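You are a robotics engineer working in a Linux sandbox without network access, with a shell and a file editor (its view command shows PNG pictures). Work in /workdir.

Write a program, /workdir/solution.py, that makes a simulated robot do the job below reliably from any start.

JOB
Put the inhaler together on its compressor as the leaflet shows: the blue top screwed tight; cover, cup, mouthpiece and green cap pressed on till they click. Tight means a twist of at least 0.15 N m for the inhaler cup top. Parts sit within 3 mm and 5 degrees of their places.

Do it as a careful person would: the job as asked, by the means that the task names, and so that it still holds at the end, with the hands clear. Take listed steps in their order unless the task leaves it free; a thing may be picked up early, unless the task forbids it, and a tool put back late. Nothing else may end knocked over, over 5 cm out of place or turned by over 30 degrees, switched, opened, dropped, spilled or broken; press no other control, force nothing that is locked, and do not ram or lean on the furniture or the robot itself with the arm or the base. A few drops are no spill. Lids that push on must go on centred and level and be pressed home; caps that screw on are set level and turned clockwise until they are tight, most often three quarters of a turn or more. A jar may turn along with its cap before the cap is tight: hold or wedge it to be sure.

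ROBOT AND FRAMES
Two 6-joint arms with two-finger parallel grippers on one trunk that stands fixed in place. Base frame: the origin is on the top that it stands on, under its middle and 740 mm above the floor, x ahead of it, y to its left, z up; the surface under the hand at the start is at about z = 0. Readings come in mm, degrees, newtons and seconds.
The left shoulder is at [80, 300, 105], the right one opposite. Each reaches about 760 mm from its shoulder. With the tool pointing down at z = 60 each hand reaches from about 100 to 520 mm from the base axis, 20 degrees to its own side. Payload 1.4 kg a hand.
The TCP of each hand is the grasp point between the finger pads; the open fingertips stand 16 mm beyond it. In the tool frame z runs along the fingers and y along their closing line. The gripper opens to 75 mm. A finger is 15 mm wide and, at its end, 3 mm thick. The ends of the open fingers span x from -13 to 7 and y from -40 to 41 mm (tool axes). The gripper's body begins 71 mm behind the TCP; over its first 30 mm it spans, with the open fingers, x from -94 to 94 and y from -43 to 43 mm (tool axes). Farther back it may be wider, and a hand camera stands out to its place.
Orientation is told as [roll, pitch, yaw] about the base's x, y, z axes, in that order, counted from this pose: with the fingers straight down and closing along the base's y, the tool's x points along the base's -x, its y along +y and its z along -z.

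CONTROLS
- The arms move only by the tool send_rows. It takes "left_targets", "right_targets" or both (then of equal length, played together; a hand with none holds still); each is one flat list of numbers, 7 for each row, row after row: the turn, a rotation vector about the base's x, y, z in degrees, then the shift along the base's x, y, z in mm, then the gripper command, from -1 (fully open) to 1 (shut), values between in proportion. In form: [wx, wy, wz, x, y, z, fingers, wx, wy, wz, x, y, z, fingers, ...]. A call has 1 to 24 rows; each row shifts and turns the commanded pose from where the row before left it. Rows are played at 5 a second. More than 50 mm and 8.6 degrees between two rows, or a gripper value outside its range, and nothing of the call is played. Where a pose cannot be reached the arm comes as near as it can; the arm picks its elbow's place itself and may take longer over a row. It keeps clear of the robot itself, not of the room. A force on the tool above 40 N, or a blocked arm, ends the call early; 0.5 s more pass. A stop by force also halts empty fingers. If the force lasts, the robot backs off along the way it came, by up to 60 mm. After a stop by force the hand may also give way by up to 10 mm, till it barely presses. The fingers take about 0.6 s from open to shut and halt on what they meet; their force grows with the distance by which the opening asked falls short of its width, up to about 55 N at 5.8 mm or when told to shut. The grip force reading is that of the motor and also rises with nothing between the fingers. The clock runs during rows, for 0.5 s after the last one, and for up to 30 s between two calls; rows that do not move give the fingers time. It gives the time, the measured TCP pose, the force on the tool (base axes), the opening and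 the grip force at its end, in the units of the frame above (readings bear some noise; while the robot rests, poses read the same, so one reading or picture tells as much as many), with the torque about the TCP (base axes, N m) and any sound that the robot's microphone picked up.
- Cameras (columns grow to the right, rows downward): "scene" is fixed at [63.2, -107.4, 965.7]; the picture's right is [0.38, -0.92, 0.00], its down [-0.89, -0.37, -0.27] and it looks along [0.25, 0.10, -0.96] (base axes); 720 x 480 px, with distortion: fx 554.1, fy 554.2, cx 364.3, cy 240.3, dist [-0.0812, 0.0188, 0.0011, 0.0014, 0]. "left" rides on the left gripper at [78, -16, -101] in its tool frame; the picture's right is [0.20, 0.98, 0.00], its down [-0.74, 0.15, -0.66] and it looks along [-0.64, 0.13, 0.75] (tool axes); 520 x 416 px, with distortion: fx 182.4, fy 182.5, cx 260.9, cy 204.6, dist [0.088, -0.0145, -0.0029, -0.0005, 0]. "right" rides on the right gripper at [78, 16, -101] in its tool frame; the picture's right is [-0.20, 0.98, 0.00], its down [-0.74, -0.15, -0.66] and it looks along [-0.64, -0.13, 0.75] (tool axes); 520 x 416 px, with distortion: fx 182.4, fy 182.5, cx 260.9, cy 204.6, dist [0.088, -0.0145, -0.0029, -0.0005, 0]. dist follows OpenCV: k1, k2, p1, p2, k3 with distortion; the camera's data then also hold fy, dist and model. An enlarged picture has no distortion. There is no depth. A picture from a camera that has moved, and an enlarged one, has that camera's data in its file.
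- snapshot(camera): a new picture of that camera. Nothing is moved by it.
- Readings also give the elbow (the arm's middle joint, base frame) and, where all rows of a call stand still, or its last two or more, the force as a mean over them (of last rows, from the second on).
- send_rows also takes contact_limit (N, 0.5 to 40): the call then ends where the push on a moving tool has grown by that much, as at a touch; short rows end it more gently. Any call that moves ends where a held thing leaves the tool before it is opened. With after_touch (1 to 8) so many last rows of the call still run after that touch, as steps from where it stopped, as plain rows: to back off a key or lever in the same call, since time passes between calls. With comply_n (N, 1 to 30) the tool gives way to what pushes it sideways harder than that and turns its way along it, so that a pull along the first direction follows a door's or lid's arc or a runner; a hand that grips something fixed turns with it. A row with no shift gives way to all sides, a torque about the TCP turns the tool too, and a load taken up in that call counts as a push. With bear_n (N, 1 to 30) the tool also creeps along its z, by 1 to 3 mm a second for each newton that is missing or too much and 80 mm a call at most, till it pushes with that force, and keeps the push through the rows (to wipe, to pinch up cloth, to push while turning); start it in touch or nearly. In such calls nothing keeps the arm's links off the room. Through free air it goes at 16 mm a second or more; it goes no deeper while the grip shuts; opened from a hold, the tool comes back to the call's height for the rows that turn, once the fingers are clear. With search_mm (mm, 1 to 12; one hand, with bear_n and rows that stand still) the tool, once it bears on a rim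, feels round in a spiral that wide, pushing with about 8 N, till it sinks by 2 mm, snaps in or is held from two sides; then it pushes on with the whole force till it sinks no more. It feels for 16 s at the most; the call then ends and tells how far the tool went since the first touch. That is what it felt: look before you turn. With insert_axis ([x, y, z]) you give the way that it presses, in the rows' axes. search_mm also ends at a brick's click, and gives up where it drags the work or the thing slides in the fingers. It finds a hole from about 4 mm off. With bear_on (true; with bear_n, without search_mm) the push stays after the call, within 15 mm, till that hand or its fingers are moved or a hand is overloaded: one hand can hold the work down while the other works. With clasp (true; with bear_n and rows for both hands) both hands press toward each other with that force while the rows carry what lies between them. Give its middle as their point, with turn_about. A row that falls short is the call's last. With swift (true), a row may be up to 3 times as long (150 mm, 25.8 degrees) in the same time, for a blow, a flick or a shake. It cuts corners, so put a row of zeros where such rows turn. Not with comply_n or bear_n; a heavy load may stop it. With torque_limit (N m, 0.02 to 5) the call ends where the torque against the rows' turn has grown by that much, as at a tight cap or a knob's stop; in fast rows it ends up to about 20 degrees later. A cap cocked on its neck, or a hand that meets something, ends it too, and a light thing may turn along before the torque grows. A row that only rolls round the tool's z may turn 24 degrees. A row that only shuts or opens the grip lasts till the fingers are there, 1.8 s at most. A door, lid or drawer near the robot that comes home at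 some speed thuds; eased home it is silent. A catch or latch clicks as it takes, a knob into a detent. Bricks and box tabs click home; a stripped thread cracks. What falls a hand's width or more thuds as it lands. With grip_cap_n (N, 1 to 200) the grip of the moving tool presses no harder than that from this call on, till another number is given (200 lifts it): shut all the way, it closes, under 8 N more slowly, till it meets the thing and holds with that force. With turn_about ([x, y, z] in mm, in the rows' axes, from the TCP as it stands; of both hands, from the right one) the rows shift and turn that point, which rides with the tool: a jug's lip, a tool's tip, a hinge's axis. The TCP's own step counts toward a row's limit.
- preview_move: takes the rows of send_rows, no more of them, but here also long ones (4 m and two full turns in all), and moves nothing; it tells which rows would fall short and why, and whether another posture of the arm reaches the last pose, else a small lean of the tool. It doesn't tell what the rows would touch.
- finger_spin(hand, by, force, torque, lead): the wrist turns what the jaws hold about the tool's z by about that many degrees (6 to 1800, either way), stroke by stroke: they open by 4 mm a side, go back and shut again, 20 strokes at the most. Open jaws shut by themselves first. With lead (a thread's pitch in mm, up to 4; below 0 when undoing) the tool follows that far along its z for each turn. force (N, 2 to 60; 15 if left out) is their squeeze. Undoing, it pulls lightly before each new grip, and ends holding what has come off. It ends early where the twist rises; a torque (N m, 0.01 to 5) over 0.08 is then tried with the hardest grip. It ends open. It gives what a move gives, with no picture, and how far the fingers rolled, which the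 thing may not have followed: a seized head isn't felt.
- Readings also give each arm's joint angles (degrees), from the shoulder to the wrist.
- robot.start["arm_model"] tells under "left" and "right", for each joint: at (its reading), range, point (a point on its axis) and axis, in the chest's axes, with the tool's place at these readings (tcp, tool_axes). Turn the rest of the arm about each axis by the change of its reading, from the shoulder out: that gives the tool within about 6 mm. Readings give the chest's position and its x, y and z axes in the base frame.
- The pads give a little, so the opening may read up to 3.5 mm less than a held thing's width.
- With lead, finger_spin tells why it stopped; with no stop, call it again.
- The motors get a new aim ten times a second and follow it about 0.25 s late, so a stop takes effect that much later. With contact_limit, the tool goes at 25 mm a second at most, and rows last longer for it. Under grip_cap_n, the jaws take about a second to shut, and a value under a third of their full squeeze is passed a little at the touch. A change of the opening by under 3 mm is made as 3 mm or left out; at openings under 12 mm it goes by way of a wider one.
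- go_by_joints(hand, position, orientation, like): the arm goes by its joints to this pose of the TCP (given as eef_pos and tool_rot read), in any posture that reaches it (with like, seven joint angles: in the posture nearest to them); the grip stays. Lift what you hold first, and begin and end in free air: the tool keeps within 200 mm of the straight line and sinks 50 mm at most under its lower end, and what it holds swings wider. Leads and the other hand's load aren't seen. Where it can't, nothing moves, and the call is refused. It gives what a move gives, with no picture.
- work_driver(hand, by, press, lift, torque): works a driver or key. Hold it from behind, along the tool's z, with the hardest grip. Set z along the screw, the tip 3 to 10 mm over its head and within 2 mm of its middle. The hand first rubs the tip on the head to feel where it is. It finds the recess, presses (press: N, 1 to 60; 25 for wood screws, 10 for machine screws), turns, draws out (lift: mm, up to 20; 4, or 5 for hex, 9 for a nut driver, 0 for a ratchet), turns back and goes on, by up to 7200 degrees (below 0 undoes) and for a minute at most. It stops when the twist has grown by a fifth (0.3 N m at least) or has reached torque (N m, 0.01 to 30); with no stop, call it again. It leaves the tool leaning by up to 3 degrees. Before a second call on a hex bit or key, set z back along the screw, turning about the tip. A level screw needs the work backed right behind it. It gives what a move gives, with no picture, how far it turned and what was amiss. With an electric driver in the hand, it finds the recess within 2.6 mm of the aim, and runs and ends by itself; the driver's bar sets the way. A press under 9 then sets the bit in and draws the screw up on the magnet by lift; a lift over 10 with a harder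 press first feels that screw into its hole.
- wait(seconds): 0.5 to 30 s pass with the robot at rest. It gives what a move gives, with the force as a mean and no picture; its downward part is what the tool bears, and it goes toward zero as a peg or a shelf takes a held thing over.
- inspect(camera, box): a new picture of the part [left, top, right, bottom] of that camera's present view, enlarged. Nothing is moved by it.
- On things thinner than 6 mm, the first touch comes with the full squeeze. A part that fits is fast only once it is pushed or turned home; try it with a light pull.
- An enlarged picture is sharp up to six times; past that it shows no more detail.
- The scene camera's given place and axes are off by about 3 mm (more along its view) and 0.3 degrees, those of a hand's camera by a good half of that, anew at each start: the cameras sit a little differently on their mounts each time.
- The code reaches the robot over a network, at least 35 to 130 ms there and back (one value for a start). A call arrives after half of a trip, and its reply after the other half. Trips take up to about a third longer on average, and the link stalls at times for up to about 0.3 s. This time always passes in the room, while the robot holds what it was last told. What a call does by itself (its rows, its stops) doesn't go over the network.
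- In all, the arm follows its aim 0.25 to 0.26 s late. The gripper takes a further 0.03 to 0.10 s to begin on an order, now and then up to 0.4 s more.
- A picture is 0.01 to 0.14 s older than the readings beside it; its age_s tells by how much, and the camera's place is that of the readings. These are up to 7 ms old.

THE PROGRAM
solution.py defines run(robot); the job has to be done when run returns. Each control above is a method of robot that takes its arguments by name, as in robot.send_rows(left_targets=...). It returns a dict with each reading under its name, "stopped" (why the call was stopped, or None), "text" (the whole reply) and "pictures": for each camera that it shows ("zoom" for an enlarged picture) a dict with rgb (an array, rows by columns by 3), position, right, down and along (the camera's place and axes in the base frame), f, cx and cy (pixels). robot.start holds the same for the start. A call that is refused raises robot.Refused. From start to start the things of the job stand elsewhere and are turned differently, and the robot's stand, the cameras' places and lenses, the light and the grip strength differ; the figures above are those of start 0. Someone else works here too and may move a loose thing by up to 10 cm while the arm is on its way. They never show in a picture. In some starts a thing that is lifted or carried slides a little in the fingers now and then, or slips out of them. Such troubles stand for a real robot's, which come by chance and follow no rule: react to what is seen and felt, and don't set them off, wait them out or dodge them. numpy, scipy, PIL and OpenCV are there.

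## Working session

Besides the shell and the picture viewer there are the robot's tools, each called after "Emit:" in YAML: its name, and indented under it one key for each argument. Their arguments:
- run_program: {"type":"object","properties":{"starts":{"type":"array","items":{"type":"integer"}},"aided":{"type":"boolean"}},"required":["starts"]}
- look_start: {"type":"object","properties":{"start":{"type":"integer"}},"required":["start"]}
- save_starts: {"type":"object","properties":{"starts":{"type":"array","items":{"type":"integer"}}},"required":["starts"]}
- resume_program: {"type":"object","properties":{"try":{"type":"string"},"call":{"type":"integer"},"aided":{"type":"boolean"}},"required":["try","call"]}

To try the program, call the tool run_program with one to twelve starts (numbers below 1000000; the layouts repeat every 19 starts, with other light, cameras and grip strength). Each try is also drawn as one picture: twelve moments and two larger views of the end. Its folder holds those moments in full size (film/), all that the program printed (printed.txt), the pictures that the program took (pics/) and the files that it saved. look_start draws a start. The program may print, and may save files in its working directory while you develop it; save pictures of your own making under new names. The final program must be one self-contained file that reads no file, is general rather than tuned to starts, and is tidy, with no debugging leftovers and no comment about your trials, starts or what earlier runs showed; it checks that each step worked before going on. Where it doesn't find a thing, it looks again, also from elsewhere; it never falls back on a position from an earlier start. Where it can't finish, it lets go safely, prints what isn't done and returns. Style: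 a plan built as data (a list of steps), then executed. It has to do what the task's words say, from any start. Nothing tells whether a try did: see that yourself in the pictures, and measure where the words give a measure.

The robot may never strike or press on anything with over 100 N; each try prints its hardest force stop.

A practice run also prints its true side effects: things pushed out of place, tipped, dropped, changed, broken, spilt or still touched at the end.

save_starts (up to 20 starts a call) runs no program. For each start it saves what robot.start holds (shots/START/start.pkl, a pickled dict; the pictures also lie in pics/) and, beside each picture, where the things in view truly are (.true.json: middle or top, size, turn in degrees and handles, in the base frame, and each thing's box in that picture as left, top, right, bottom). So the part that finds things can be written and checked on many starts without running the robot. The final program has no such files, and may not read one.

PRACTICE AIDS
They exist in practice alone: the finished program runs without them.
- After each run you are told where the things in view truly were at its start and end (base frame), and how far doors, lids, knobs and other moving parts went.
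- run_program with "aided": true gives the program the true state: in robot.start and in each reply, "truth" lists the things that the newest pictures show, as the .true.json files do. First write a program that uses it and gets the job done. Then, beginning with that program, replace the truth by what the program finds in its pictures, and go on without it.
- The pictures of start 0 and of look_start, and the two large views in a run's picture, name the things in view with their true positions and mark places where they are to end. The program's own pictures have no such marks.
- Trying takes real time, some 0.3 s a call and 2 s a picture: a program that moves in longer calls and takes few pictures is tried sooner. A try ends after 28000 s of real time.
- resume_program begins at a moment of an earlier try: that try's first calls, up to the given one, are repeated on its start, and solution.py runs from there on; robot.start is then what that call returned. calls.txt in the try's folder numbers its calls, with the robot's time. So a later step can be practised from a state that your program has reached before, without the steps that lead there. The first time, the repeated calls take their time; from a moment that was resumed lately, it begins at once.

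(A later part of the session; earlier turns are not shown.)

Emit:
run_program:
  starts: [59,58,61,62,64,65,66,67,73,75,19,38]
  aided: true

```text
start 59: the program ran to its end; ended at 971 s after 580 calls; force stops 0; side effects: none; picture: runs/027_start59/film.png
truly, at the start (base frame, mm): inhaler compressor middle [408.0, 136.0, 49.0], turned 92.0 degrees; felt air filter middle [265.0, 87.0, 19.0], turned 27.0 degrees; mist jet cone middle [429.0, 14.0, 31.0], turned 126.0 degrees; air filter cover middle [447.0, 333.0, 21.0], turned -165.0 degrees; inhaler medicine cup middle [228.0, -117.0, 27.0], turned -14.0 degrees; inhaler cup top middle [429.0, -139.0, 29.0], turned 35.0 degrees; inhaler mouthpiece middle [324.0, 42.0, 20.0], turned -75.0 degrees; air valve cap middle [205.0, 408.0, 7.0], turned -35.0 degrees; blue work board middle [335.0, 93.0, 11.0], turned -88.0 degrees; inhaler leaflet middle [595.0, 97.0, 133.0], turned -90.0 degrees
truly, at the end (base frame, mm): inhaler compressor middle [408.0, 136.0, 49.0], turned 92.0 degrees; mist jet cone middle [407.0, 175.0, 115.0], turned 80.0 degrees; air filter cover middle [410.0, 90.0, 89.0], turned 93.0 degrees; inhaler medicine cup middle [407.0, 175.0, 100.0], turned -159.0 degrees; inhaler cup top middle [407.0, 175.0, 136.0], turned 70.0 degrees; inhaler mouthpiece middle [425.0, 176.0, 164.0], turned 93.0 degrees; air valve cap middle [407.0, 175.0, 185.0], turned -91.0 degrees; blue work board middle [336.0, 93.0, 11.0], turned -88.0 degrees
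truly, parts that move: left sliding door slides from 0 (shut) to 519 (open) mm: 519 at the start, 519 to 519 on the way, 519 at the end
The inhaler is put together.

start 58: the program ran to its end; ended at 863 s after 521 calls; force stops 0; side effects: none; picture: runs/027_start58/film.png
truly, at the start (base frame, mm): inhaler compressor middle [385.0, -127.0, 49.0], turned -164.0 degrees; felt air filter middle [301.0, 12.0, 19.0], turned -45.0 degrees; mist jet cone middle [447.0, 13.0, 31.0], turned 7.0 degrees; air filter cover middle [229.0, 129.0, 21.0], turned -143.0 degrees; inhaler medicine cup middle [256.0, -292.0, 27.0], turned -2.0 degrees; inhaler cup top middle [446.0, -337.0, 29.0], turned -67.0 degrees; inhaler mouthpiece middle [374.0, -240.0, 20.0], turned 23.0 degrees; air valve cap middle [218.0, 202.0, 7.0], turned -61.0 degrees; blue work board middle [335.0, -103.0, 11.0], turned -92.0 degrees; inhaler leaflet middle [598.0, -125.0, 133.0], turned -91.0 degrees
truly, at the end (base frame, mm): inhaler compressor middle [385.0, -126.0, 49.0], turned -164.0 degrees; mist jet cone middle [347.0, -137.0, 115.0], turned -73.0 degrees; air filter cover middle [429.0, -113.0, 89.0], turned 173.0 degrees; inhaler medicine cup middle [347.0, -137.0, 100.0], turned 178.0 degrees; inhaler cup top middle [347.0, -137.0, 136.0], turned -39.0 degrees; inhaler mouthpiece middle [341.0, -119.0, 163.0], turned -163.0 degrees; air valve cap middle [347.0, -136.0, 186.0], turned -45.0 degrees; blue work board middle [335.0, -103.0, 11.0], turned -92.0 degrees
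truly, parts that move: left sliding door slides from 0 (shut) to 519 (open) mm: 519 at the start, 519 to 519 on the way, 519 at the end
The inhaler is put together.

start 61: the program ran to its end; ended at 1067 s after 619 calls; force stops 0; side effects: none; picture: runs/027_start61/film.png
truly, at the start (base frame, mm): inhaler compressor middle [339.0, 60.0, 49.0], turned -90.0 degrees; felt air filter middle [305.0, 176.0, 19.0], turned 175.0 degrees; mist jet cone middle [435.0, 170.0, 31.0], turned 171.0 degrees; air filter cover middle [228.0, 193.0, 21.0], turned 66.0 degrees; inhaler medicine cup middle [188.0, 146.0, 22.0], turned 112.0 degrees; inhaler cup top middle [375.0, -203.0, 29.0], turned 58.0 degrees; inhaler mouthpiece middle [454.0, 17.0, 20.0], turned 167.0 degrees; air valve cap middle [206.0, 334.0, 11.0], turned -179.0 degrees; blue work board middle [339.0, 60.0, 11.0], turned -90.0 degrees; inhaler leaflet middle [614.0, 53.0, 133.0], turned -91.0 degrees
truly, at the end (base frame, mm): inhaler compressor middle [339.0, 60.0, 49.0], turned -90.0 degrees; mist jet cone middle [340.0, 20.0, 115.0], turned -69.0 degrees; air filter cover middle [340.0, 106.0, 89.0], turned -98.0 degrees; inhaler medicine cup middle [339.0, 20.0, 100.0], turned -125.0 degrees; inhaler cup top middle [339.0, 20.0, 136.0], turned 57.0 degrees; inhaler mouthpiece middle [320.0, 20.0, 163.0], turned -90.0 degrees; air valve cap middle [338.0, 20.0, 186.0], turned 61.0 degrees
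truly, parts that move: left sliding door slides from 0 (shut) to 519 (open) mm: 519 at the start, 519 to 519 on the way, 519 at the end
The inhaler is put together.

start 62: the program ran to its end; ended at 1063 s after 615 calls; force stops 0; side effects: none; picture: runs/027_start62/film.png
truly, at the start (base frame, mm): inhaler compressor middle [369.0, 54.0, 49.0], turned -97.0 degrees; felt air filter middle [216.0, 23.0, 19.0], turned 167.0 degrees; mist jet cone middle [410.0, 205.0, 31.0], turned 147.0 degrees; air filter cover middle [336.0, 278.0, 19.0], turned -21.0 degrees; inhaler medicine cup middle [120.0, -135.0, 19.0], turned 8.0 degrees; inhaler cup top middle [365.0, -229.0, 29.0], turned -87.0 degrees; inhaler mouthpiece middle [454.0, -82.0, 20.0], turned -69.0 degrees; air valve cap middle [276.0, 342.0, 7.0], turned 61.0 degrees; blue work board middle [337.0, 5.0, 11.0], turned -87.0 degrees; inhaler leaflet middle [608.0, -37.0, 133.0], turned -91.0 degrees
truly, at the end (base frame, mm): inhaler compressor middle [369.0, 55.0, 49.0], turned -97.0 degrees; mist jet cone middle [365.0, 15.0, 115.0], turned -104.0 degrees; air filter cover middle [375.0, 100.0, 89.0], turned -179.0 degrees; inhaler medicine cup middle [365.0, 15.0, 100.0], turned -52.0 degrees; inhaler cup top middle [365.0, 15.0, 136.0], turned -62.0 degrees; inhaler mouthpiece middle [346.0, 17.0, 164.0], turned -96.0 degrees; air valve cap middle [365.0, 15.0, 185.0], turned 114.0 degrees
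truly, parts that move: left sliding door slides from 0 (shut) to 519 (open) mm: 519 at the start, 519 to 519 on the way, 519 at the end
solution.py:1915: UserWarning: Gimbal lock detected. Setting third angle to zero since it is not possible to uniquely determine all angles.
  self.travel(arm, arm.joints_at(backed(move.pick, STANDOFF)))
The inhaler is put together.

start 64: the program ran to its end; ended at 1952 s after 1171 calls; force stops 0; side effects: none; picture: runs/027_start64/film.png
truly, at the start (base frame, mm): inhaler compressor middle [380.0, 41.0, 49.0], turned -86.0 degrees; felt air filter middle [126.0, 238.0, 9.0], turned -92.0 degrees; mist jet cone middle [306.0, 225.0, 31.0], turned 118.0 degrees; air filter cover middle [148.0, 170.0, 20.0], turned 169.0 degrees; inhaler medicine cup middle [196.0, -18.0, 27.0], turned 59.0 degrees; inhaler cup top middle [408.0, -240.0, 29.0], turned -66.0 degrees; inhaler mouthpiece middle [316.0, -135.0, 20.0], turned 53.0 degrees; air valve cap middle [157.0, 352.0, 7.0], turned 135.0 degrees; inhaler leaflet middle [561.0, 40.0, 133.0], turned -90.0 degrees; blue work board middle [289.0, 10.0, 11.0], turned -90.0 degrees
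truly, at the end (base frame, mm): inhaler compressor middle [381.0, 39.0, 49.0], turned -86.0 degrees; mist jet cone middle [384.0, -1.0, 115.0], turned 63.0 degrees; air filter cover middle [378.0, 85.0, 89.0], turned 22.0 degrees; inhaler medicine cup middle [384.0, -1.0, 100.0], turned 151.0 degrees; inhaler cup top middle [384.0, -1.0, 136.0], turned 31.0 degrees; inhaler mouthpiece middle [365.0, -2.0, 164.0], turned -86.0 degrees; air valve cap middle [395.0, 58.0, 83.0], turned 115.0 degrees
truly, parts that move: left sliding door slides from 0 (shut) to 519 (open) mm: 519 at the start, 519 to 519 on the way, 519 at the end
Stopped: the cap could not be fitted.
Not fitted: cap

start 65: the program ran to its end; ended at 978 s after 581 calls; force stops 0; side effects: none; picture: runs/027_start65/film.png
truly, at the start (base frame, mm): inhaler compressor middle [396.0, 27.0, 49.0], turned -92.0 degrees; felt air filter middle [251.0, -98.0, 19.0], turned 95.0 degrees; mist jet cone middle [444.0, 187.0, 31.0], turned 91.0 degrees; air filter cover middle [212.0, 109.0, 21.0], turned 120.0 degrees; inhaler medicine cup middle [272.0, 14.0, 27.0], turned 176.0 degrees; inhaler cup top middle [440.0, -244.0, 29.0], turned -68.0 degrees; inhaler mouthpiece middle [315.0, -118.0, 20.0], turned -175.0 degrees; air valve cap middle [203.0, 220.0, 15.0], turned -114.0 degrees; blue work board middle [331.0, -7.0, 11.0], turned -86.0 degrees; inhaler leaflet middle [605.0, 30.0, 133.0], turned -91.0 degrees
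truly, at the end (base frame, mm): inhaler compressor middle [396.0, 27.0, 49.0], turned -93.0 degrees; mist jet cone middle [394.0, -12.0, 115.0], turned 134.0 degrees; air filter cover middle [399.0, 73.0, 89.0], turned 145.0 degrees; inhaler medicine cup middle [394.0, -13.0, 100.0], turned 180.0 degrees; inhaler cup top middle [394.0, -13.0, 136.0], turned -70.0 degrees; inhaler mouthpiece middle [376.0, -11.0, 164.0], turned -93.0 degrees; air valve cap middle [394.0, -13.0, 185.0], turned -177.0 degrees
truly, parts that move: left sliding door slides from 0 (shut) to 519 (open) mm: 519 at the start, 519 to 519 on the way, 519 at the end
The inhaler is put together.

start 66: the program ran to its end; ended at 830 s after 469 calls; force stops 0; side effects: none; picture: runs/027_start66/film.png
truly, at the start (base frame, mm): inhaler compressor middle [392.0, 101.0, 49.0], turned 104.0 degrees; felt air filter middle [248.0, 14.0, 19.0], turned -174.0 degrees; mist jet cone middle [392.0, 243.0, 31.0], turned -22.0 degrees; air filter cover middle [220.0, 273.0, 21.0], turned 173.0 degrees; inhaler medicine cup middle [216.0, 79.0, 27.0], turned -87.0 degrees; inhaler cup top middle [363.0, -171.0, 26.0], turned 144.0 degrees; inhaler mouthpiece middle [393.0, -82.0, 20.0], turned -20.0 degrees; air valve cap middle [206.0, 372.0, 12.0], turned 65.0 degrees; blue work board middle [339.0, 110.0, 11.0], turned -90.0 degrees; inhaler leaflet middle [604.0, 57.0, 133.0], turned -87.0 degrees
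truly, at the end (base frame, mm): inhaler compressor middle [392.0, 101.0, 49.0], turned 104.0 degrees; mist jet cone middle [383.0, 140.0, 115.0], turned -23.0 degrees; air filter cover middle [403.0, 57.0, 89.0], turned 21.0 degrees; inhaler medicine cup middle [383.0, 140.0, 100.0], turned 92.0 degrees; inhaler cup top middle [383.0, 140.0, 136.0], turned -143.0 degrees; inhaler mouthpiece middle [401.0, 145.0, 163.0], turned 104.0 degrees; air valve cap middle [383.0, 140.0, 185.0], turned -61.0 degrees
truly, parts that move: left sliding door slides from 0 (shut) to 519 (open) mm: 519 at the start, 519 to 519 on the way, 519 at the end
The inhaler is put together.

start 67: the program ran to its end; ended at 1101 s after 601 calls; force stops 0; side effects: none; picture: runs/027_start67/film.png
truly, at the start (base frame, mm): inhaler compressor middle [354.0, 21.0, 49.0], turned -54.0 degrees; felt air filter middle [220.0, 244.0, 19.0], turned 64.0 degrees; mist jet cone middle [463.0, 163.0, 31.0], turned -58.0 degrees; air filter cover middle [442.0, 253.0, 21.0], turned -2.0 degrees; inhaler medicine cup middle [241.0, -220.0, 27.0], turned -49.0 degrees; inhaler cup top middle [391.0, -235.0, 29.0], turned 20.0 degrees; inhaler mouthpiece middle [375.0, -160.0, 20.0], turned 109.0 degrees; air valve cap middle [240.0, 370.0, 7.0], turned 75.0 degrees; blue work board middle [339.0, 10.0, 11.0], turned -90.0 degrees; inhaler leaflet middle [617.0, 58.0, 133.0], turned -91.0 degrees
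truly, at the end (base frame, mm): inhaler compressor middle [349.0, 22.0, 49.0], turned -58.0 degrees; mist jet cone middle [370.0, -12.0, 115.0], turned 49.0 degrees; air filter cover middle [325.0, 61.0, 89.0], turned -135.0 degrees; inhaler medicine cup middle [370.0, -12.0, 100.0], turned -62.0 degrees; inhaler cup top middle [370.0, -12.0, 136.0], turned 50.0 degrees; inhaler mouthpiece middle [354.0, -21.0, 164.0], turned -58.0 degrees; air valve cap middle [370.0, -11.0, 185.0], turned 31.0 degrees
truly, parts that move: left sliding door slides from 0 (shut) to 519 (open) mm: 519 at the start, 519 to 519 on the way, 519 at the end
The inhaler is put together.

start 73: the program ran to its end; ended at 1161 s after 672 calls; force stops 0; side effects: none; picture: runs/027_start73/film.png
truly, at the start (base frame, mm): inhaler compressor middle [326.0, -112.0, 49.0], turned -92.0 degrees; felt air filter middle [238.0, -45.0, 19.0], turned 68.0 degrees; mist jet cone middle [414.0, 41.0, 31.0], turned 86.0 degrees; air filter cover middle [190.0, 112.0, 19.0], turned -84.0 degrees; inhaler medicine cup middle [242.0, -281.0, 27.0], turned 2.0 degrees; inhaler cup top middle [396.0, -401.0, 25.0], turned 101.0 degrees; inhaler mouthpiece middle [429.0, -38.0, 20.0], turned -69.0 degrees; air valve cap middle [170.0, 206.0, 7.0], turned -159.0 degrees; blue work board middle [326.0, -112.0, 11.0], turned -92.0 degrees; inhaler leaflet middle [605.0, -70.0, 133.0], turned -87.0 degrees
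truly, at the end (base frame, mm): inhaler compressor middle [325.0, -111.0, 49.0], turned -90.0 degrees; mist jet cone middle [324.0, -151.0, 115.0], turned 71.0 degrees; air filter cover middle [325.0, -65.0, 89.0], turned -158.0 degrees; inhaler medicine cup middle [324.0, -151.0, 100.0], turned -171.0 degrees; inhaler cup top middle [324.0, -151.0, 136.0], turned -108.0 degrees; inhaler mouthpiece middle [306.0, -150.0, 163.0], turned -92.0 degrees; air valve cap middle [324.0, -150.0, 186.0], turned -115.0 degrees
truly, parts that move: left sliding door slides from 0 (shut) to 519 (open) mm: 519 at the start, 519 to 519 on the way, 519 at the end
The inhaler is put together.

start 75: the program ran to its end; ended at 897 s after 514 calls; force stops 0; side effects: none; picture: runs/027_start75/film.png
truly, at the start (base frame, mm): inhaler compressor middle [366.0, 119.0, 49.0], turned 170.0 degrees; felt air filter middle [221.0, -3.0, 19.0], turned 57.0 degrees; mist jet cone middle [450.0, -122.0, 31.0], turned 92.0 degrees; air filter cover middle [205.0, 114.0, 21.0], turned -177.0 degrees; inhaler medicine cup middle [252.0, -210.0, 27.0], turned -42.0 degrees; inhaler cup top middle [329.0, -241.0, 26.0], turned -18.0 degrees; inhaler mouthpiece middle [337.0, -170.0, 20.0], turned 14.0 degrees; air valve cap middle [222.0, 280.0, 15.0], turned -96.0 degrees; blue work board middle [334.0, 37.0, 11.0], turned -90.0 degrees; inhaler leaflet middle [599.0, 14.0, 133.0], turned -90.0 degrees
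truly, at the end (base frame, mm): inhaler compressor middle [366.0, 120.0, 49.0], turned 170.0 degrees; air filter cover middle [412.0, 112.0, 89.0], turned -81.0 degrees; inhaler medicine cup middle [327.0, 127.0, 100.0], turned 174.0 degrees; inhaler cup top middle [327.0, 127.0, 136.0], turned 150.0 degrees; inhaler mouthpiece middle [330.0, 145.0, 164.0], turned 171.0 degrees; air valve cap middle [327.0, 126.0, 185.0], turned -119.0 degrees
truly, parts that move: left sliding door slides from 0 (shut) to 519 (open) mm: 519 at the start, 519 to 519 on the way, 519 at the end
The inhaler is put together.

start 19: the program ran to its end; ended at 1115 s after 645 calls; force stops 0; side effects: none; picture: runs/027_start19/film.png
truly, at the start (base frame, mm): inhaler compressor middle [418.0, -25.0, 49.0], turned 89.0 degrees; felt air filter middle [185.0, 12.0, 9.0], turned -91.0 degrees; mist jet cone middle [352.0, 183.0, 31.0], turned -60.0 degrees; inhaler medicine cup middle [286.0, -98.0, 27.0], turned -12.0 degrees; inhaler cup top middle [369.0, -220.0, 29.0], turned -138.0 degrees; inhaler mouthpiece middle [371.0, -152.0, 31.0], turned -94.0 degrees; air valve cap middle [265.0, 263.0, 15.0], turned 148.0 degrees; blue work board middle [335.0, 11.0, 11.0], turned -94.0 degrees; inhaler leaflet middle [614.0, -44.0, 133.0], turned -88.0 degrees
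truly, at the end (base frame, mm): inhaler compressor middle [418.0, -25.0, 49.0], turned 89.0 degrees; air filter cover middle [417.0, -71.0, 89.0], turned 89.0 degrees; inhaler medicine cup middle [419.0, 15.0, 100.0], turned 135.0 degrees; inhaler cup top middle [419.0, 15.0, 136.0], turned -138.0 degrees; inhaler mouthpiece middle [437.0, 16.0, 164.0], turned 92.0 degrees; air valve cap middle [419.0, 16.0, 185.0], turned -111.0 degrees; blue work board middle [335.0, 11.0, 11.0], turned -94.0 degrees
truly, parts that move: left sliding door slides from 0 (shut) to 519 (open) mm: 519 at the start, 519 to 519 on the way, 519 at the end
The inhaler is put together.

start 38: the program ran to its end; ended at 957 s after 554 calls; force stops 0; side effects: none; picture: runs/027_start38/film.png
truly, at the start (base frame, mm): inhaler compressor middle [418.0, -25.0, 49.0], turned 89.0 degrees; felt air filter middle [185.0, 12.0, 9.0], turned -91.0 degrees; mist jet cone middle [352.0, 183.0, 31.0], turned -60.0 degrees; air filter cover middle [290.0, 127.0, 21.0], turned 45.0 degrees; inhaler medicine cup middle [286.0, -98.0, 27.0], turned -12.0 degrees; inhaler cup top middle [369.0, -220.0, 29.0], turned -138.0 degrees; inhaler mouthpiece middle [371.0, -152.0, 31.0], turned -94.0 degrees; air valve cap middle [265.0, 263.0, 15.0], turned 148.0 degrees; blue work board middle [335.0, 11.0, 11.0], turned -94.0 degrees; inhaler leaflet middle [614.0, -44.0, 133.0], turned -88.0 degrees
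truly, at the end (base frame, mm): inhaler compressor middle [418.0, -24.0, 49.0], turned 89.0 degrees; mist jet cone middle [418.0, 16.0, 115.0], turned 14.0 degrees; air filter cover middle [417.0, -70.0, 89.0], turned -21.0 degrees; inhaler medicine cup middle [418.0, 16.0, 100.0], turned -179.0 degrees; inhaler cup top middle [419.0, 16.0, 136.0], turned -114.0 degrees; inhaler mouthpiece middle [437.0, 16.0, 164.0], turned 90.0 degrees; air valve cap middle [419.0, 15.0, 185.0], turned 132.0 degrees
truly, parts that move: left sliding door slides from 0 (shut) to 519 (open) mm: 519 at the start, 519 to 519 on the way, 519 at the end
The inhaler is put together.
```

```bash
cd /workdir; ls; wc -l src/*.py; ls runs | tail -15; cut -c1-220 runs/027_start64/log.txt | head -150
```

```text
ba_small.pkl
build.sh
pics
runs
shots
solution.py
src
src_bak_018
src_bak_023
src_bak_024
src_bak_ctx7
start0
tools
worlds
   196 src/arm.py
   171 src/debug.py
    18 src/e1.py
    31 src/e2.py
    26 src/e3.py
    23 src/e4.py
    37 src/e5.py
    20 src/e6.py
    34 src/exp_common.py
   267 src/eyes.py
   190 src/find.py
   182 src/geo.py
   400 src/job.py
   219 src/models.py
   332 src/plan.py
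     1 src/two.py
   447 src/vision.py
    24 src/x1.py
    44 src/x2.py
    40 src/x3.py
  2702 total
026_start53
026_start57
026_start59
027_start19
027_start38
027_start58
027_start59
027_start61
027_start62
027_start64
027_start65
027_start66
027_start67
027_start73
027_start75
[  13.9] compressor [380.8  41.7  -0. ] -85.9 ov001 compressor true [380.0, 41.0, 49.0] yaw -86.0 tilt 0 z [8.0, 89.0]
[  13.9]  recognise cone 0.75 [306.7 225.6  30.8] tilt 0 dir -117 0.8s ov002 cone true [306.0, 225.0, 31.0] yaw 118.0 tilt 0 z [8.0, 54.0]
[  13.9]  recognise cap 0.66 [157.8 351.8   6.6] tilt 0 dir 159 1.0s ov003 cap true [157.0, 352.0, 7.0] yaw 135.0 tilt 0 z [0.0, 13.0]
[  13.9]  recognise top 0.63 [ 408.8 -238.6   29.3] tilt 0 dir -96 2.3s ov004 top true [408.0, -240.0, 29.0] yaw -66.0 tilt 0 z [8.0, 50.0]
[  13.9]  recognise filter 0.78 [126.9 237.9   9.1] tilt 90 dir -3 1.6s ov005 filter true [126.0, 238.0, 9.0] yaw -92.0 tilt 90 z [-2.0, 20.0]
[  13.9]  recognise mouthpiece 0.87 [ 305.8 -148.3   22.1] tilt 90 dir -37 3.3s ov006 mouthpiece true [316.0, -135.0, 20.0] yaw 53.0 tilt 90 z [2.0, 38.0]
[  13.9]  recognise cover 0.74 [149.2 171.4  16.7] tilt 25 dir 180 1.2s ov007 cover true [148.0, 170.0, 20.0] yaw 169.0 tilt 25 z [-1.0, 40.0]
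[  13.9]  recognise cup 0.65 [197.7 -17.3  26.5] tilt 90 dir 162 1.5s ov008 cup true [196.0, -18.0, 27.0] yaw 59.0 tilt 90 z [8.0, 46.0]
[  13.9] plan filter left final w 18.6 alpha 60 h 24 q [ 19   7 136  66  82  14] [ 30 -14 142  -7  81  -5] 3.1s
[  29.6]   wide l ok sup 0.61 n 77 [-0.6  3.8  7.5] [1.2 1.3 0.5] err [ 0.3 -0.   0.5 -1.9 -0.5 -0.5 -3.  -0.6 -1.3] ov009
[  29.6]  recognise filter 0.48 [127.3 238.5   9.4] tilt 90 dir -2 0.4s ov010 filter true [126.0, 238.0, 9.0] yaw -92.0 tilt 90 z [-2.0, 20.0]
[  35.5]   atpick [ 0.5  0.1 -0.3] F [-0.3  0.7 -0.8]
[  40.6]   grip filter sup 0.70/0.70/0.70 n 79 [-0.3  1.6 -0.3] [ 0.5  2.2 -1.8] op 18.0 4.9 ov011
[  50.3]   wide l ok sup 0.63 n 162 [ 5.4 -2.8 -5.3] [-0.2  1.2 -0.3] err [ 0.3 -0.8  0.4 -1.9  0.1 -1.  -8.7  0.3 -1.5] ov012
[  50.3]   grip filter sup 0.85/0.85/0.85 n 41 [-0.4  0.   0.5] [ 0.1  0.2 -0.2] op 18.0 5.1 
[  50.3]   close l ok sup 0.66 n 215 [ 1.5 -0.6 -0. ] [-0.2  0.3 -0.2] err [  0.4  -0.9   0.4  -1.9   0.4  -1.1 -10.3  -0.1  -1.9] ov013 ov014
[  50.3] seat filter miss [-5.5  2.8 57.7] tilt 0.9  ERR 1.3 0.1 -0.7 truetilt 179
[  59.9]   trim [0.3 0.  0.1] F [-0.3  0.1  0. ]
[  59.9]   wide l ok sup 0.65 n 138 [0.8 0.2 0.4] [0.  0.  0.3] err [  0.4  -0.9   0.5  -1.9   0.2  -1.2 -10.4   0.1  -1.9] ov015
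[  59.9]   grip filter sup 0.85/0.85/0.85 n 74 [ 0.  -0.  -0.1] [ 0.   0.4 -0.1] op 18.0 4.6 
[  59.9]   close l ok sup 0.75 n 188 [ 1.3 -0.3  0. ] [ 0.   0.1 -0.2] err [  0.5  -0.9   0.7  -2.1   0.4  -1.1 -11.1  -0.   -1.3] ov016 ov017
[  59.9] seat filter miss [-0.4  0.2 15.4] tilt 0.3  ERR 0.4 0.2 0.0 truetilt 179
[  72.1]   trim [-0.1 -0.2 -0.7] F [ 0.  -0.4 -1. ]
[  72.1]   wide l ok sup 0.66 n 136 [-0.6  0.1  0.1] [0.  0.1 0.2] err [  0.5  -0.9   0.6  -2.1   0.3  -1.2 -11.    0.   -1.4] ov018
[  72.1]   grip filter sup 0.85/0.85/0.85 n 76 [ 0. -0.  0.] [ 0.  0. -0.] op 18.0 4.9 
[  72.1]   close l ok sup 0.78 n 194 [ 0.4 -0.2 -0.1] [-0.   0.1 -0.2] err [  0.5  -0.9   0.7  -2.2   0.4  -1.2 -11.2  -0.1  -1.2] ov019 ov020
[  72.1] seat filter miss [ 1.  -0.4 12.9] tilt 0.3  ERR -0.3 0.2 -0.5 truetilt 180
[  74.5]   trim [-0.3 -0.1 -0.8] F [-0.6 -0.2 -0.1]
[  74.5]   wide l ok sup 0.66 n 136 [-0.6  0.2 -0. ] [0.1 0.1 0.2] err [  0.5  -0.9   0.7  -2.2   0.4  -1.2 -11.2  -0.   -1.3] ov021
[  74.5]   grip filter sup 0.85/0.84/0.85 n 75 [-0.   0.   0.1] [-0. -0.  0.] op 18.0 5.0 
[  74.5]   close l ok sup 0.78 n 194 [ 0.3 -0.1 -0.1] [ 0.   0.  -0.1] err [  0.5  -1.    0.7  -2.2   0.4  -1.2 -11.2  -0.1  -1.2] ov022 ov023
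[  74.5] seat filter miss [ 1.  -0.3 12.8] tilt 0.3  ERR -0.3 0.3 -0.6 truetilt 180
[  83.5]   trim [-0.1 -0.2 -0.4] F [ 0.7 -0.8  0. ]
[  83.5]   wide l ok sup 0.67 n 133 [-1.2 -0.4  0.2] [0.  0.1 0.1] err [  0.5  -1.    0.7  -2.2   0.4  -1.2 -11.2  -0.1  -1.2] ov024
[  83.5]   grip filter sup 0.86/0.86/0.86 n 75 [ 0. -0. -0.] [-0.   0.1  0. ] op 18.0 4.4 
[  83.5]   close l ok sup 0.76 n 195 [-0.2 -0.7 -0. ] [-0.   0.  -0.2] err [  0.4  -1.    0.8  -2.2   0.4  -1.2 -11.2  -0.2  -1.2] ov025 ov026
[  83.5] seat filter miss [ 1.2 -0.2 13. ] tilt 0.3  ERR -0.5 -0.9 -0.4 truetilt 180
[  86.0]   trim [ 0.1  0.1 -0.4] F [-0.6 -0.5  0.2]
[  88.4]   push dip [ 2.1 -2.1  8.6] F [-4.2  2.5  3.8] op 18.0
[  92.2]   push stir [ 0.7 -1.4  2.4] F [ 0.3  0.  -0.9] op 18.0
[  94.3]   push line [ 0.7 -1.4  2.2] F [ 2.2 -0.8  1.2] op 18.0
[  98.1]   wide l ok sup 0.65 n 169 [ 0.   1.1 -1.1] [0.2 0.1 0.2] err [  0.4  -1.    0.7  -2.3   0.2  -1.2 -11.4  -0.4  -1.1] ov027
[  98.1]   close l ok sup 0.78 n 200 [ 0.6 -0.3 -0.3] [ 0.  -0.  -0.1] err [  0.3  -0.9   0.6  -2.3   0.2  -1.2 -12.1  -0.4  -1.1] ov028 ov029
[  98.1] onseat filter 0.90 [-0.4  0.   0. ] tilt 0.4 yaw 45.0 0s ov030 filter true [376.0, 87.0, 87.0] yaw -143.0 tilt 180 z [76.0, 98.0] 
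[  98.1] DONE filter real 138
[  98.1] plan cover left final w 37.0 alpha 20 h 24 q [ 45 -18 141  56  93  46] [ 47  21  91  67 110 -98] 1.6s
[ 106.4]   wide l ok sup 0.69 n 94 [-1.8  2.9 -2.4] [ 0.4 -0.1 -0.5] err [  0.2  -0.9   0.5  -2.5  -0.1  -0.9 -11.5  -1.3   0.1] ov031
[ 106.4]  recognise cover 0.84 [148.7 171.4  19.2] tilt 25 dir 179 0.3s ov032 cover true [148.0, 170.0, 20.0] yaw 169.0 tilt 25 z [-1.0, 40.0]
[ 114.6]   atpick [ 0.1  0.  -0.4] F [-0.1 -0.9 -1.2]
[ 119.5]   grip cover sup 0.43/0.44/0.44 n 169 [0.2 2.3 0.3] [-0.3  0.8 -0.1] op 35.7 21.1 ov033
[ 130.9]   wide l ok sup 0.90 n 141 [-0.8 -3.   3.3] [-0.2 -0.6  0.1] err [ -0.2  -0.7   0.6  -2.4  -0.3  -1.3 -11.4  -0.6  -0.5] ov034
[ 130.9]   grip cover sup 0.45/0.45/0.45 n 167 [ 0.4 -0.2 -0.2] [0.2 0.6 0.1] op 35.4 26.0 
[ 130.9]   close l ok sup 0.97 n 54 [-0.1  0.   0.4] [-0.  -0.  -0.1] err [ -0.3  -0.6   0.6  -2.5  -0.3  -1.3 -11.4  -0.6  -0.5] ov035 ov036
[ 130.9] seat cover miss [ 0.   4.5 33.1] tilt 0.4  ERR -0.1 -0.2 -1.3 truetilt 1
[ 133.4]   trim [0.  0.  1.6] F [-0.9 -0.3  2.2]
[ 133.4]   wide l ok sup 0.90 n 133 [-1.  -1.4 -0.1] [ 0.  -0.  -0.1] err [ -0.3  -0.6   0.6  -2.4  -0.3  -1.3 -11.3  -0.6  -0.5] ov037
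[ 133.4]   grip cover sup 0.44/0.44/0.44 n 161 [ 0.  -0.1 -0. ] [0.1 0.1 0. ] op 35.4 26.5 
[ 133.4]   close l ok sup 0.97 n 54 [-0.6 -0.7 -0.2] [-0.1  0.1 -0.1] err [ -0.4  -0.6   0.6  -2.5  -0.3  -1.3 -11.2  -0.5  -0.5] ov038 ov039
[ 133.4] seat cover miss [ 2.   1.8 30. ] tilt 0.2  ERR 0.5 0.1 -1.5 truetilt 0
[ 142.7]   trim [-0.  -0.2  1.8] F [-0.1  0.3 -0.2]
[ 142.7]   wide l ok sup 0.89 n 125 [0.2 0.2 0. ] [ 0.1 -0.1  0.2] err [ -0.4  -0.7   0.6  -2.5  -0.3  -1.4 -11.1  -0.5  -0.5] ov040
[ 142.7]   grip cover sup 0.47/0.47/0.47 n 163 [ 0. -0. -0.] [0. 0. 0.] op 35.4 26.3 
[ 142.7]   close l ok sup 0.97 n 50 [0.1 0.3 0.1] [ 0.1 -0.  -0. ] err [ -0.4  -0.7   0.6  -2.5  -0.4  -1.4 -11.2  -0.6  -0.6] ov041 ov042
[ 142.7] seat cover miss [ 1.4 -0.1 15.6] tilt 0.7  ERR 0.1 0.4 -0.8 truetilt 1
[ 156.4]   trim [-0.2 -0.3  0.1] F [-0.3  1.   0.4]
[ 156.4]   wide l ok sup 0.89 n 122 [-0.2 -0.9  0.1] [-0.  -0.  -0.1] err [ -0.4  -0.7   0.6  -2.5  -0.4  -1.4 -11.1  -0.6  -0.5] ov043
[ 156.4]   grip cover sup 0.45/0.45/0.45 n 166 [-0. -0.  0.] [0. 0. 0.] op 35.4 26.2 
[ 156.4]   close l ok sup 0.95 n 49 [-0.2 -0.6 -0.2] [-0.1  0.  -0.1] err [ -0.4  -0.7   0.7  -2.5  -0.4  -1.4 -11.1  -0.5  -0.4] ov044 ov045
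[ 156.4] seat cover miss [ 1.6  0.4 14.2] tilt 0.3  ERR 1.0 -0.0 -1.2 truetilt 0
[ 163.7]   trim [-0.1 -0.4 -0.1] F [-0.8 -1.1  1. ]
[ 163.7]   wide l ok sup 0.89 n 121 [-0.2 -0.6  0.1] [-0. -0. -0.] err [ -0.4  -0.7   0.7  -2.5  -0.4  -1.4 -11.1  -0.6  -0.4] ov046
[ 163.7]   grip cover sup 0.47/0.46/0.47 n 165 [-0.  0.  0.] [-0. -0. -0.] op 35.4 26.2 
[ 163.7]   close l ok sup 0.96 n 49 [-0.1 -0.3 -0.1] [-0.1  0.  -0.1] err [ -0.5  -0.7   0.7  -2.5  -0.4  -1.4 -11.   -0.5  -0.3] ov047 ov048
[ 163.7] seat cover miss [ 1.8  0.2 14.2] tilt 0.4  ERR 0.2 -0.3 -1.2 truetilt 0
[ 175.8]   trim [-0.2  0.2 -0.3] F [-0.8  0.8 -0.2]
[ 178.3]   push dip [-0.5  0.8  6.2] F [-3.3  2.5  2. ] op 35.4
[ 182.1]   push stir [-0.8  0.9  0.9] F [-4.2  4.2 -0.5] op 35.4
[ 184.3]   push line [-1.1 -0.3  0.6] F [ 1.4 -2.9  2.9] op 35.4
[ 185.7]   push line [-1.1 -0.2  0.4] F [ 1.7 -1.9  4. ] op 35.4
[ 187.2]   push 6 [-2.  -0.1 -0.8] F [-0.5 -1.   8. ] op 35.4
[ 188.6]   push 9 [-2.4 -0.4 -1.3] F [-0.2 -2.1 11. ] op 35.4
[ 190.0]   push 12 [-2.7 -0.2 -1.8] F [-0.1 -0.2 12.9] op 35.4
[ 191.4]    >> send_rows None snap
[ 191.4]   push 15 [-3.8 -0.  -2.8] F [-0.8 -0.1 16.5] op 35.4
[ 193.2]   push 18 [-1.7 -0.4 -0.7] F [-1.4  1.8  0. ] op 35.4
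[ 196.9]   wide l ok sup 0.82 n 183 [ 0.  -0.   0.5] [-0.  0.  0.] err [ -0.4  -0.6   0.7  -2.5  -0.4  -1.4 -11.1  -0.5  -0.4] ov049
[ 196.9]   close l ok sup 0.96 n 65 [0.1 0.2 0.3] [ 0.  -0.  -0.1] err [ -0.5  -0.6   0.7  -2.5  -0.4  -1.3 -11.1  -0.7  -0.3] ov050 ov051
[ 196.9] onseat cover 0.48 [0.1 0.1 0. ] tilt 0.3 yaw -60.2 0s ov052 cover true [377.0, 87.0, 89.0] yaw 22.0 tilt 0 z [76.0, 102.0] 
[ 196.9] DONE cover real 255
[ 196.9] plan cup right final w 37.8 alpha 60 h 38 q [ 75  13 112  56 120  93] [20 34 91 53 30 93] 0.7s
[ 219.8]   wide r ok sup 0.82 n 143 [ 2.3 -4.5  6.8] [-0.5  0.1  0.2] err [ 0.4  0.5  0.5 -1.2 -0.   0.7 -0.9  1.1 -1.6] ov053
[ 219.8]  recognise cup 0.71 [198.5 -13.4  27.9] tilt 90 dir -18 0.5s ov054 cup true [198.0, -14.0, 27.0] yaw 72.0 tilt 90 z [5.0, 49.0]
[ 219.8] plan cup right final w 37.8 alpha 70 h 17 q [ 47  16 112  52  68  62] [ 61  17 111  11 153  45] 0.8s
[ 227.9]   wide r ok sup 0.92 n 77 [-1.4 -1.5 -2.3] [-0.8  0.8 -0.3] err [ 0.1  0.3  0.4 -1.7 -0.1  0.1 -2.3  1.1 -1.2] ov055
[ 227.9]  recognise cup 0.66 [199.3 -13.2  27.3] tilt 90 dir -18 0.4s ov056 cup true [198.0, -14.0, 27.0] yaw 72.0 tilt 90 z [5.0, 49.0]
[ 236.3]   atpick [ 0.2 -0.2  0.9] F [ 0.6  0.6 -0.3]
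[ 241.5]   grip cup sup 0.44/0.44/0.44 n 191 [ 1.3 -0.9  0.1] [ 0.3  0.6 -0.6] op 37.1 21.2 ov057
[ 250.9]   wide r ok sup 0.71 n 52 [-0.3  1.4  1.1] [ 0.9 -0.  -0.1] err [ 0.1  0.3  0.5 -1.6  0.1 -0.6 -2.1  1.3 -1.5] ov058
[ 250.9]   grip cup sup 0.43/0.43/0.43 n 86 [-0.2 -0.4  0.4] [-0.  -0.2  0.2] op 37.1 20.8 
[ 250.9]   close r ok sup 0.68 n 107 [-0.   0.1  0.2] [-0.   0.1 -0.2] err [ 0.3  0.3  0.6 -1.8  0.1 -0.7 -1.6  0.5 -1.9] ov059 ov060
[ 250.9] seat cup miss [ 1.   0.2 76.6] tilt 0.4  ERR -0.4 0.4 -0.8 truetilt 0
[ 259.5]   trim [-0.1  0.2 -0.1] F [-0.2 -1.1 -1.5]
[ 259.5]   wide r ok sup 0.66 n 88 [-0.7 -0.6 -0.1] [-0.  -0.1 -0.3] err [ 0.3  0.2  0.5 -1.8  0.  -0.8 -1.2  0.1 -2.3] ov061
[ 259.5]   grip cup sup 0.44/0.43/0.44 n 132 [ 0.   0.1 -0. ] [-0.   0.1  0.1] op 37.1 21.0 
[ 259.5]   close r ok sup 0.64 n 97 [-0.3  0.   0. ] [-0.1 -0.  -0. ] err [ 0.3  0.2  0.5 -1.8 -0.  -0.8 -0.9 -0.1 -2.4] ov062 ov063
[ 259.5] seat cup miss [ 0.7 -0.3 19.3] tilt 0.3  ERR -0.4 -0.1 -1.1 truetilt 0
[ 273.4]   trim [-0.7 -1.2 -3.2] F [ 0.3  0.6 -2.2]
[ 273.4]   wide r ok sup 0.68 n 88 [ 0.6 -0.9  0. ] [ 0.1  0.  -0.1] err [ 0.3  0.2  0.5 -1.8 -0.  -0.9 -0.9 -0.2 -2.5] ov064
[ 273.4]   grip cup sup 0.43/0.41/0.43 n 138 [ 0.   0.1 -0. ] [-0.1  0.1  0.2] op 37.1 21.6 
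[ 273.4]   close r ok sup 0.67 n 94 [ 0.5 -0.6  0.2] [-0.  -0.  -0.1] err [ 0.3  0.2  0.4 -1.8 -0.1 -0.9 -1.1  0.  -2.9] ov065 ov066
[ 273.4] seat cup miss [ 0.1 -0.8 14.4] tilt 1.2  ERR 0.4 -0.2 -0.0 truetilt 1
[ 285.6]   trim [-0.2 -0.1 -0.2] F [ 0.3  0.5 -0.2]
[ 285.6]   wide r ok sup 0.66 n 88 [ 0.  -0.1 -0.1] [ 0. -0. -0.] err [ 0.3  0.2  0.4 -1.8 -0.1 -0.9 -1.1 -0.  -2.9] ov067
[ 285.6]   grip cup sup 0.45/0.45/0.45 n 135 [-0.  -0.   0.1] [ 0.1 -0.  -0.2] op 37.1 21.2 
[ 285.6]   close r ok sup 0.64 n 97 [ 0.  -0.  -0.1] [-0.  -0.1 -0. ] err [ 0.3  0.2  0.5 -1.8 -0.1 -0.9 -1.  -0.  -2.9] ov068 ov069
[ 285.6] seat cup miss [ 0.8 -0.2 17.2] tilt 1.2  ERR -0.2 0.3 -1.2 truetilt 1
[ 299.4]   trim [-1.1 -1.3 -1.1] F [-0.2 -2.2 -1.3]
[ 299.4]   wide r ok sup 0.67 n 89 [-0.2  0.2 -0.2] [ 0.1 -0.   0. ] err [ 0.3  0.2  0.4 -1.8 -0.1 -0.9 -1.  -0.  -2.9] ov070
[ 299.4]   grip cup sup 0.45/0.45/0.45 n 137 [-0. -0.  0.] [-0.   0.   0.1] op 37.1 21.3 
[ 299.4]   close r ok sup 0.64 n 97 [-0.2  0.2 -0.1] [ 0.  -0.1 -0. ] err [ 0.3  0.2  0.4 -1.8 -0.1 -0.9 -0.9 -0.1 -2.9] ov071 ov072
[ 299.4] seat cup miss [ 0.  -1.6 16.5] tilt 1.7  ERR 0.1 0.2 -0.9 truetilt 2
[ 307.0]   trim [-0.1  0.3 -0.3] F [ 0.6 -3.5  0.2]
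[ 309.4]   push dip [ 0.4 -0.2  9.8] F [-2.7 -4.5  2.7] op 37.1
[ 313.2]    >> send_rows None snap
[ 313.2]   push stir [-1.3 -0.4 -1.2] F [-2.7 -0.4  2.1] op 37.1
[ 315.5]   push line [-0.3 -0.8 -1.1] F [-0.2  6.7  0.6] op 37.1
[ 319.3]   wide r ok sup 0.70 n 111 [-0.2  1.8  1.1] [ 0.2 -0.2  0.1] err [ 0.2  0.2  0.5 -1.6 -0.1 -1.  -1.  -0.  -3. ] ov073
[ 319.3]   close r ok sup 0.67 n 102 [-0.4  0.6  0.4] [-0.1 -0.1  0.1] err [ 0.2  0.1  0.6 -1.6 -0.2 -0.9 -0.8 -0.1 -3.1] ov074 ov075
[ 319.3] onseat cup 0.48 [ 0.6 -0.   0.5] tilt 1.1 yaw 134.8 0s ov076 cup true [383.0, 1.0, 100.0] yaw 151.0 tilt 0 z [76.0, 124.0] 
[ 319.3] DONE cup real 390
[ 319.3] plan cone right final w 12.0 alpha 40 h 48 q [65 42 68 31 94  5] [ 51  16  86  49 118  40] 3.1s
[ 328.5]   wide r ok sup 0.77 n 114 [2.3 0.2 2.3] [ 0.3 -0.2  0.1] err [ 0.4  0.3  0.6 -1.4 -0.1 -0.6 -0.9 -0.1 -3.1] ov077
[ 328.5]  recognise cone 0.72 [307.8 226.1  30.4] tilt 0 dir -20 0.5s ov078 cone true [306.0, 225.0, 31.0] yaw 118.0 tilt 0 z [8.0, 54.0]
[ 338.4]   atpick [-0.4  0.3 -0.9] F [ 0.2  0.8 -0.1]
[ 343.6]   grip cone sup 0.53/0.53/0.53 n 114 [-1.7 -0.2  1.7] [-0.  -2.1  0.1] op 11.0 21.0 ov079
[ 349.8]   wide r ok sup 0.56 n 152 [ 2.4 -1.3 -2.8] [-0.3  0.1  0.3] err [ 0.5  0.1  0.5 -1.2 -0.1 -0.1 -1.8  0.5 -2.6] ov080
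[ 349.8]   grip cone sup 0.58/0.58/0.58 n 70 [ 0.3 -0.1 -0. ] [ 0.1  0.2 -0. ] op 11.0 20.8 
[ 349.8]   close r ok sup 0.48 n 208 [ 0.5 -0.1 -0.4] [-0.   0.2 -0. ] err [ 0.5  0.   0.5 -1.3 -0.  -0.1 -2.3  0.6 -3.1] ov081 ov082
[ 349.8] seat cone miss [-2.7  2.4 43.3] tilt 0.2  ERR 2.1 0.7 -2.7 truetilt 2
[ 365.4]   trim [-0.   0.6 -0.1] F [-0.9 -0.6 -0.7]
[ 365.4]   wide r ok sup 0.56 n 145 [-0.7  0.9 -0.2] [ 0.  -0.1  0.2] err [ 0.5  0.   0.5 -1.2  0.  -0.1 -2.2  0.6 -2.9] ov083
[ 365.4]   grip cone sup 0.59/0.59/0.59 n 70 [-0.  -0.1  0. ] [ 0.  -0.2 -0. ] op 11.0 20.9 
[ 365.4]   close r ok sup 0.47 n 201 [-0.6  0.6 -0.1] [0.  0.1 0.1] err [ 0.5  0.   0.5 -1.3  0.1 -0.1 -2.3  0.4 -2.9] ov084 ov085
[ 365.4] seat cone miss [ 0.6 -0.7 38.4] tilt 0.7  ERR 1.2 0.8 -1.6 truetilt 2
[ 369.6]   trim [-0.2 -0.4 -0.7] F [-1.6 -1.2 -0.8]
[ 369.6]   wide r ok sup 0.56 n 155 [ 1.1 -0.9  0.1] [ 0.  -0.1 -0.1] err [ 0.5  0.   0.5 -1.2  0.1 -0.1 -2.2  0.4 -2.8] ov086
[ 369.6]   grip cone sup 0.58/0.57/0.58 n 70 [-0.  -0.1  0.2] [ 0.1  0.  -0.1] op 11.0 21.2 
[ 369.6]   close r ok sup 0.47 n 208 [ 0.9 -0.7 -0. ] [-0.1 -0.  -0.1] err [ 0.5 -0.   0.5 -1.2  0.1 -0.1 -2.3  0.7 -3.2] ov087 ov088
[ 369.6] seat cone miss [ 0.1 -0.3 35.3] tilt 0.7  ERR 3.0 -0.7 -1.7 truetilt 3
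[ 372.9]   push dip [-0.5  0.4 18.7] F [-2.6 -2.1 -1.6] op 11.0
```

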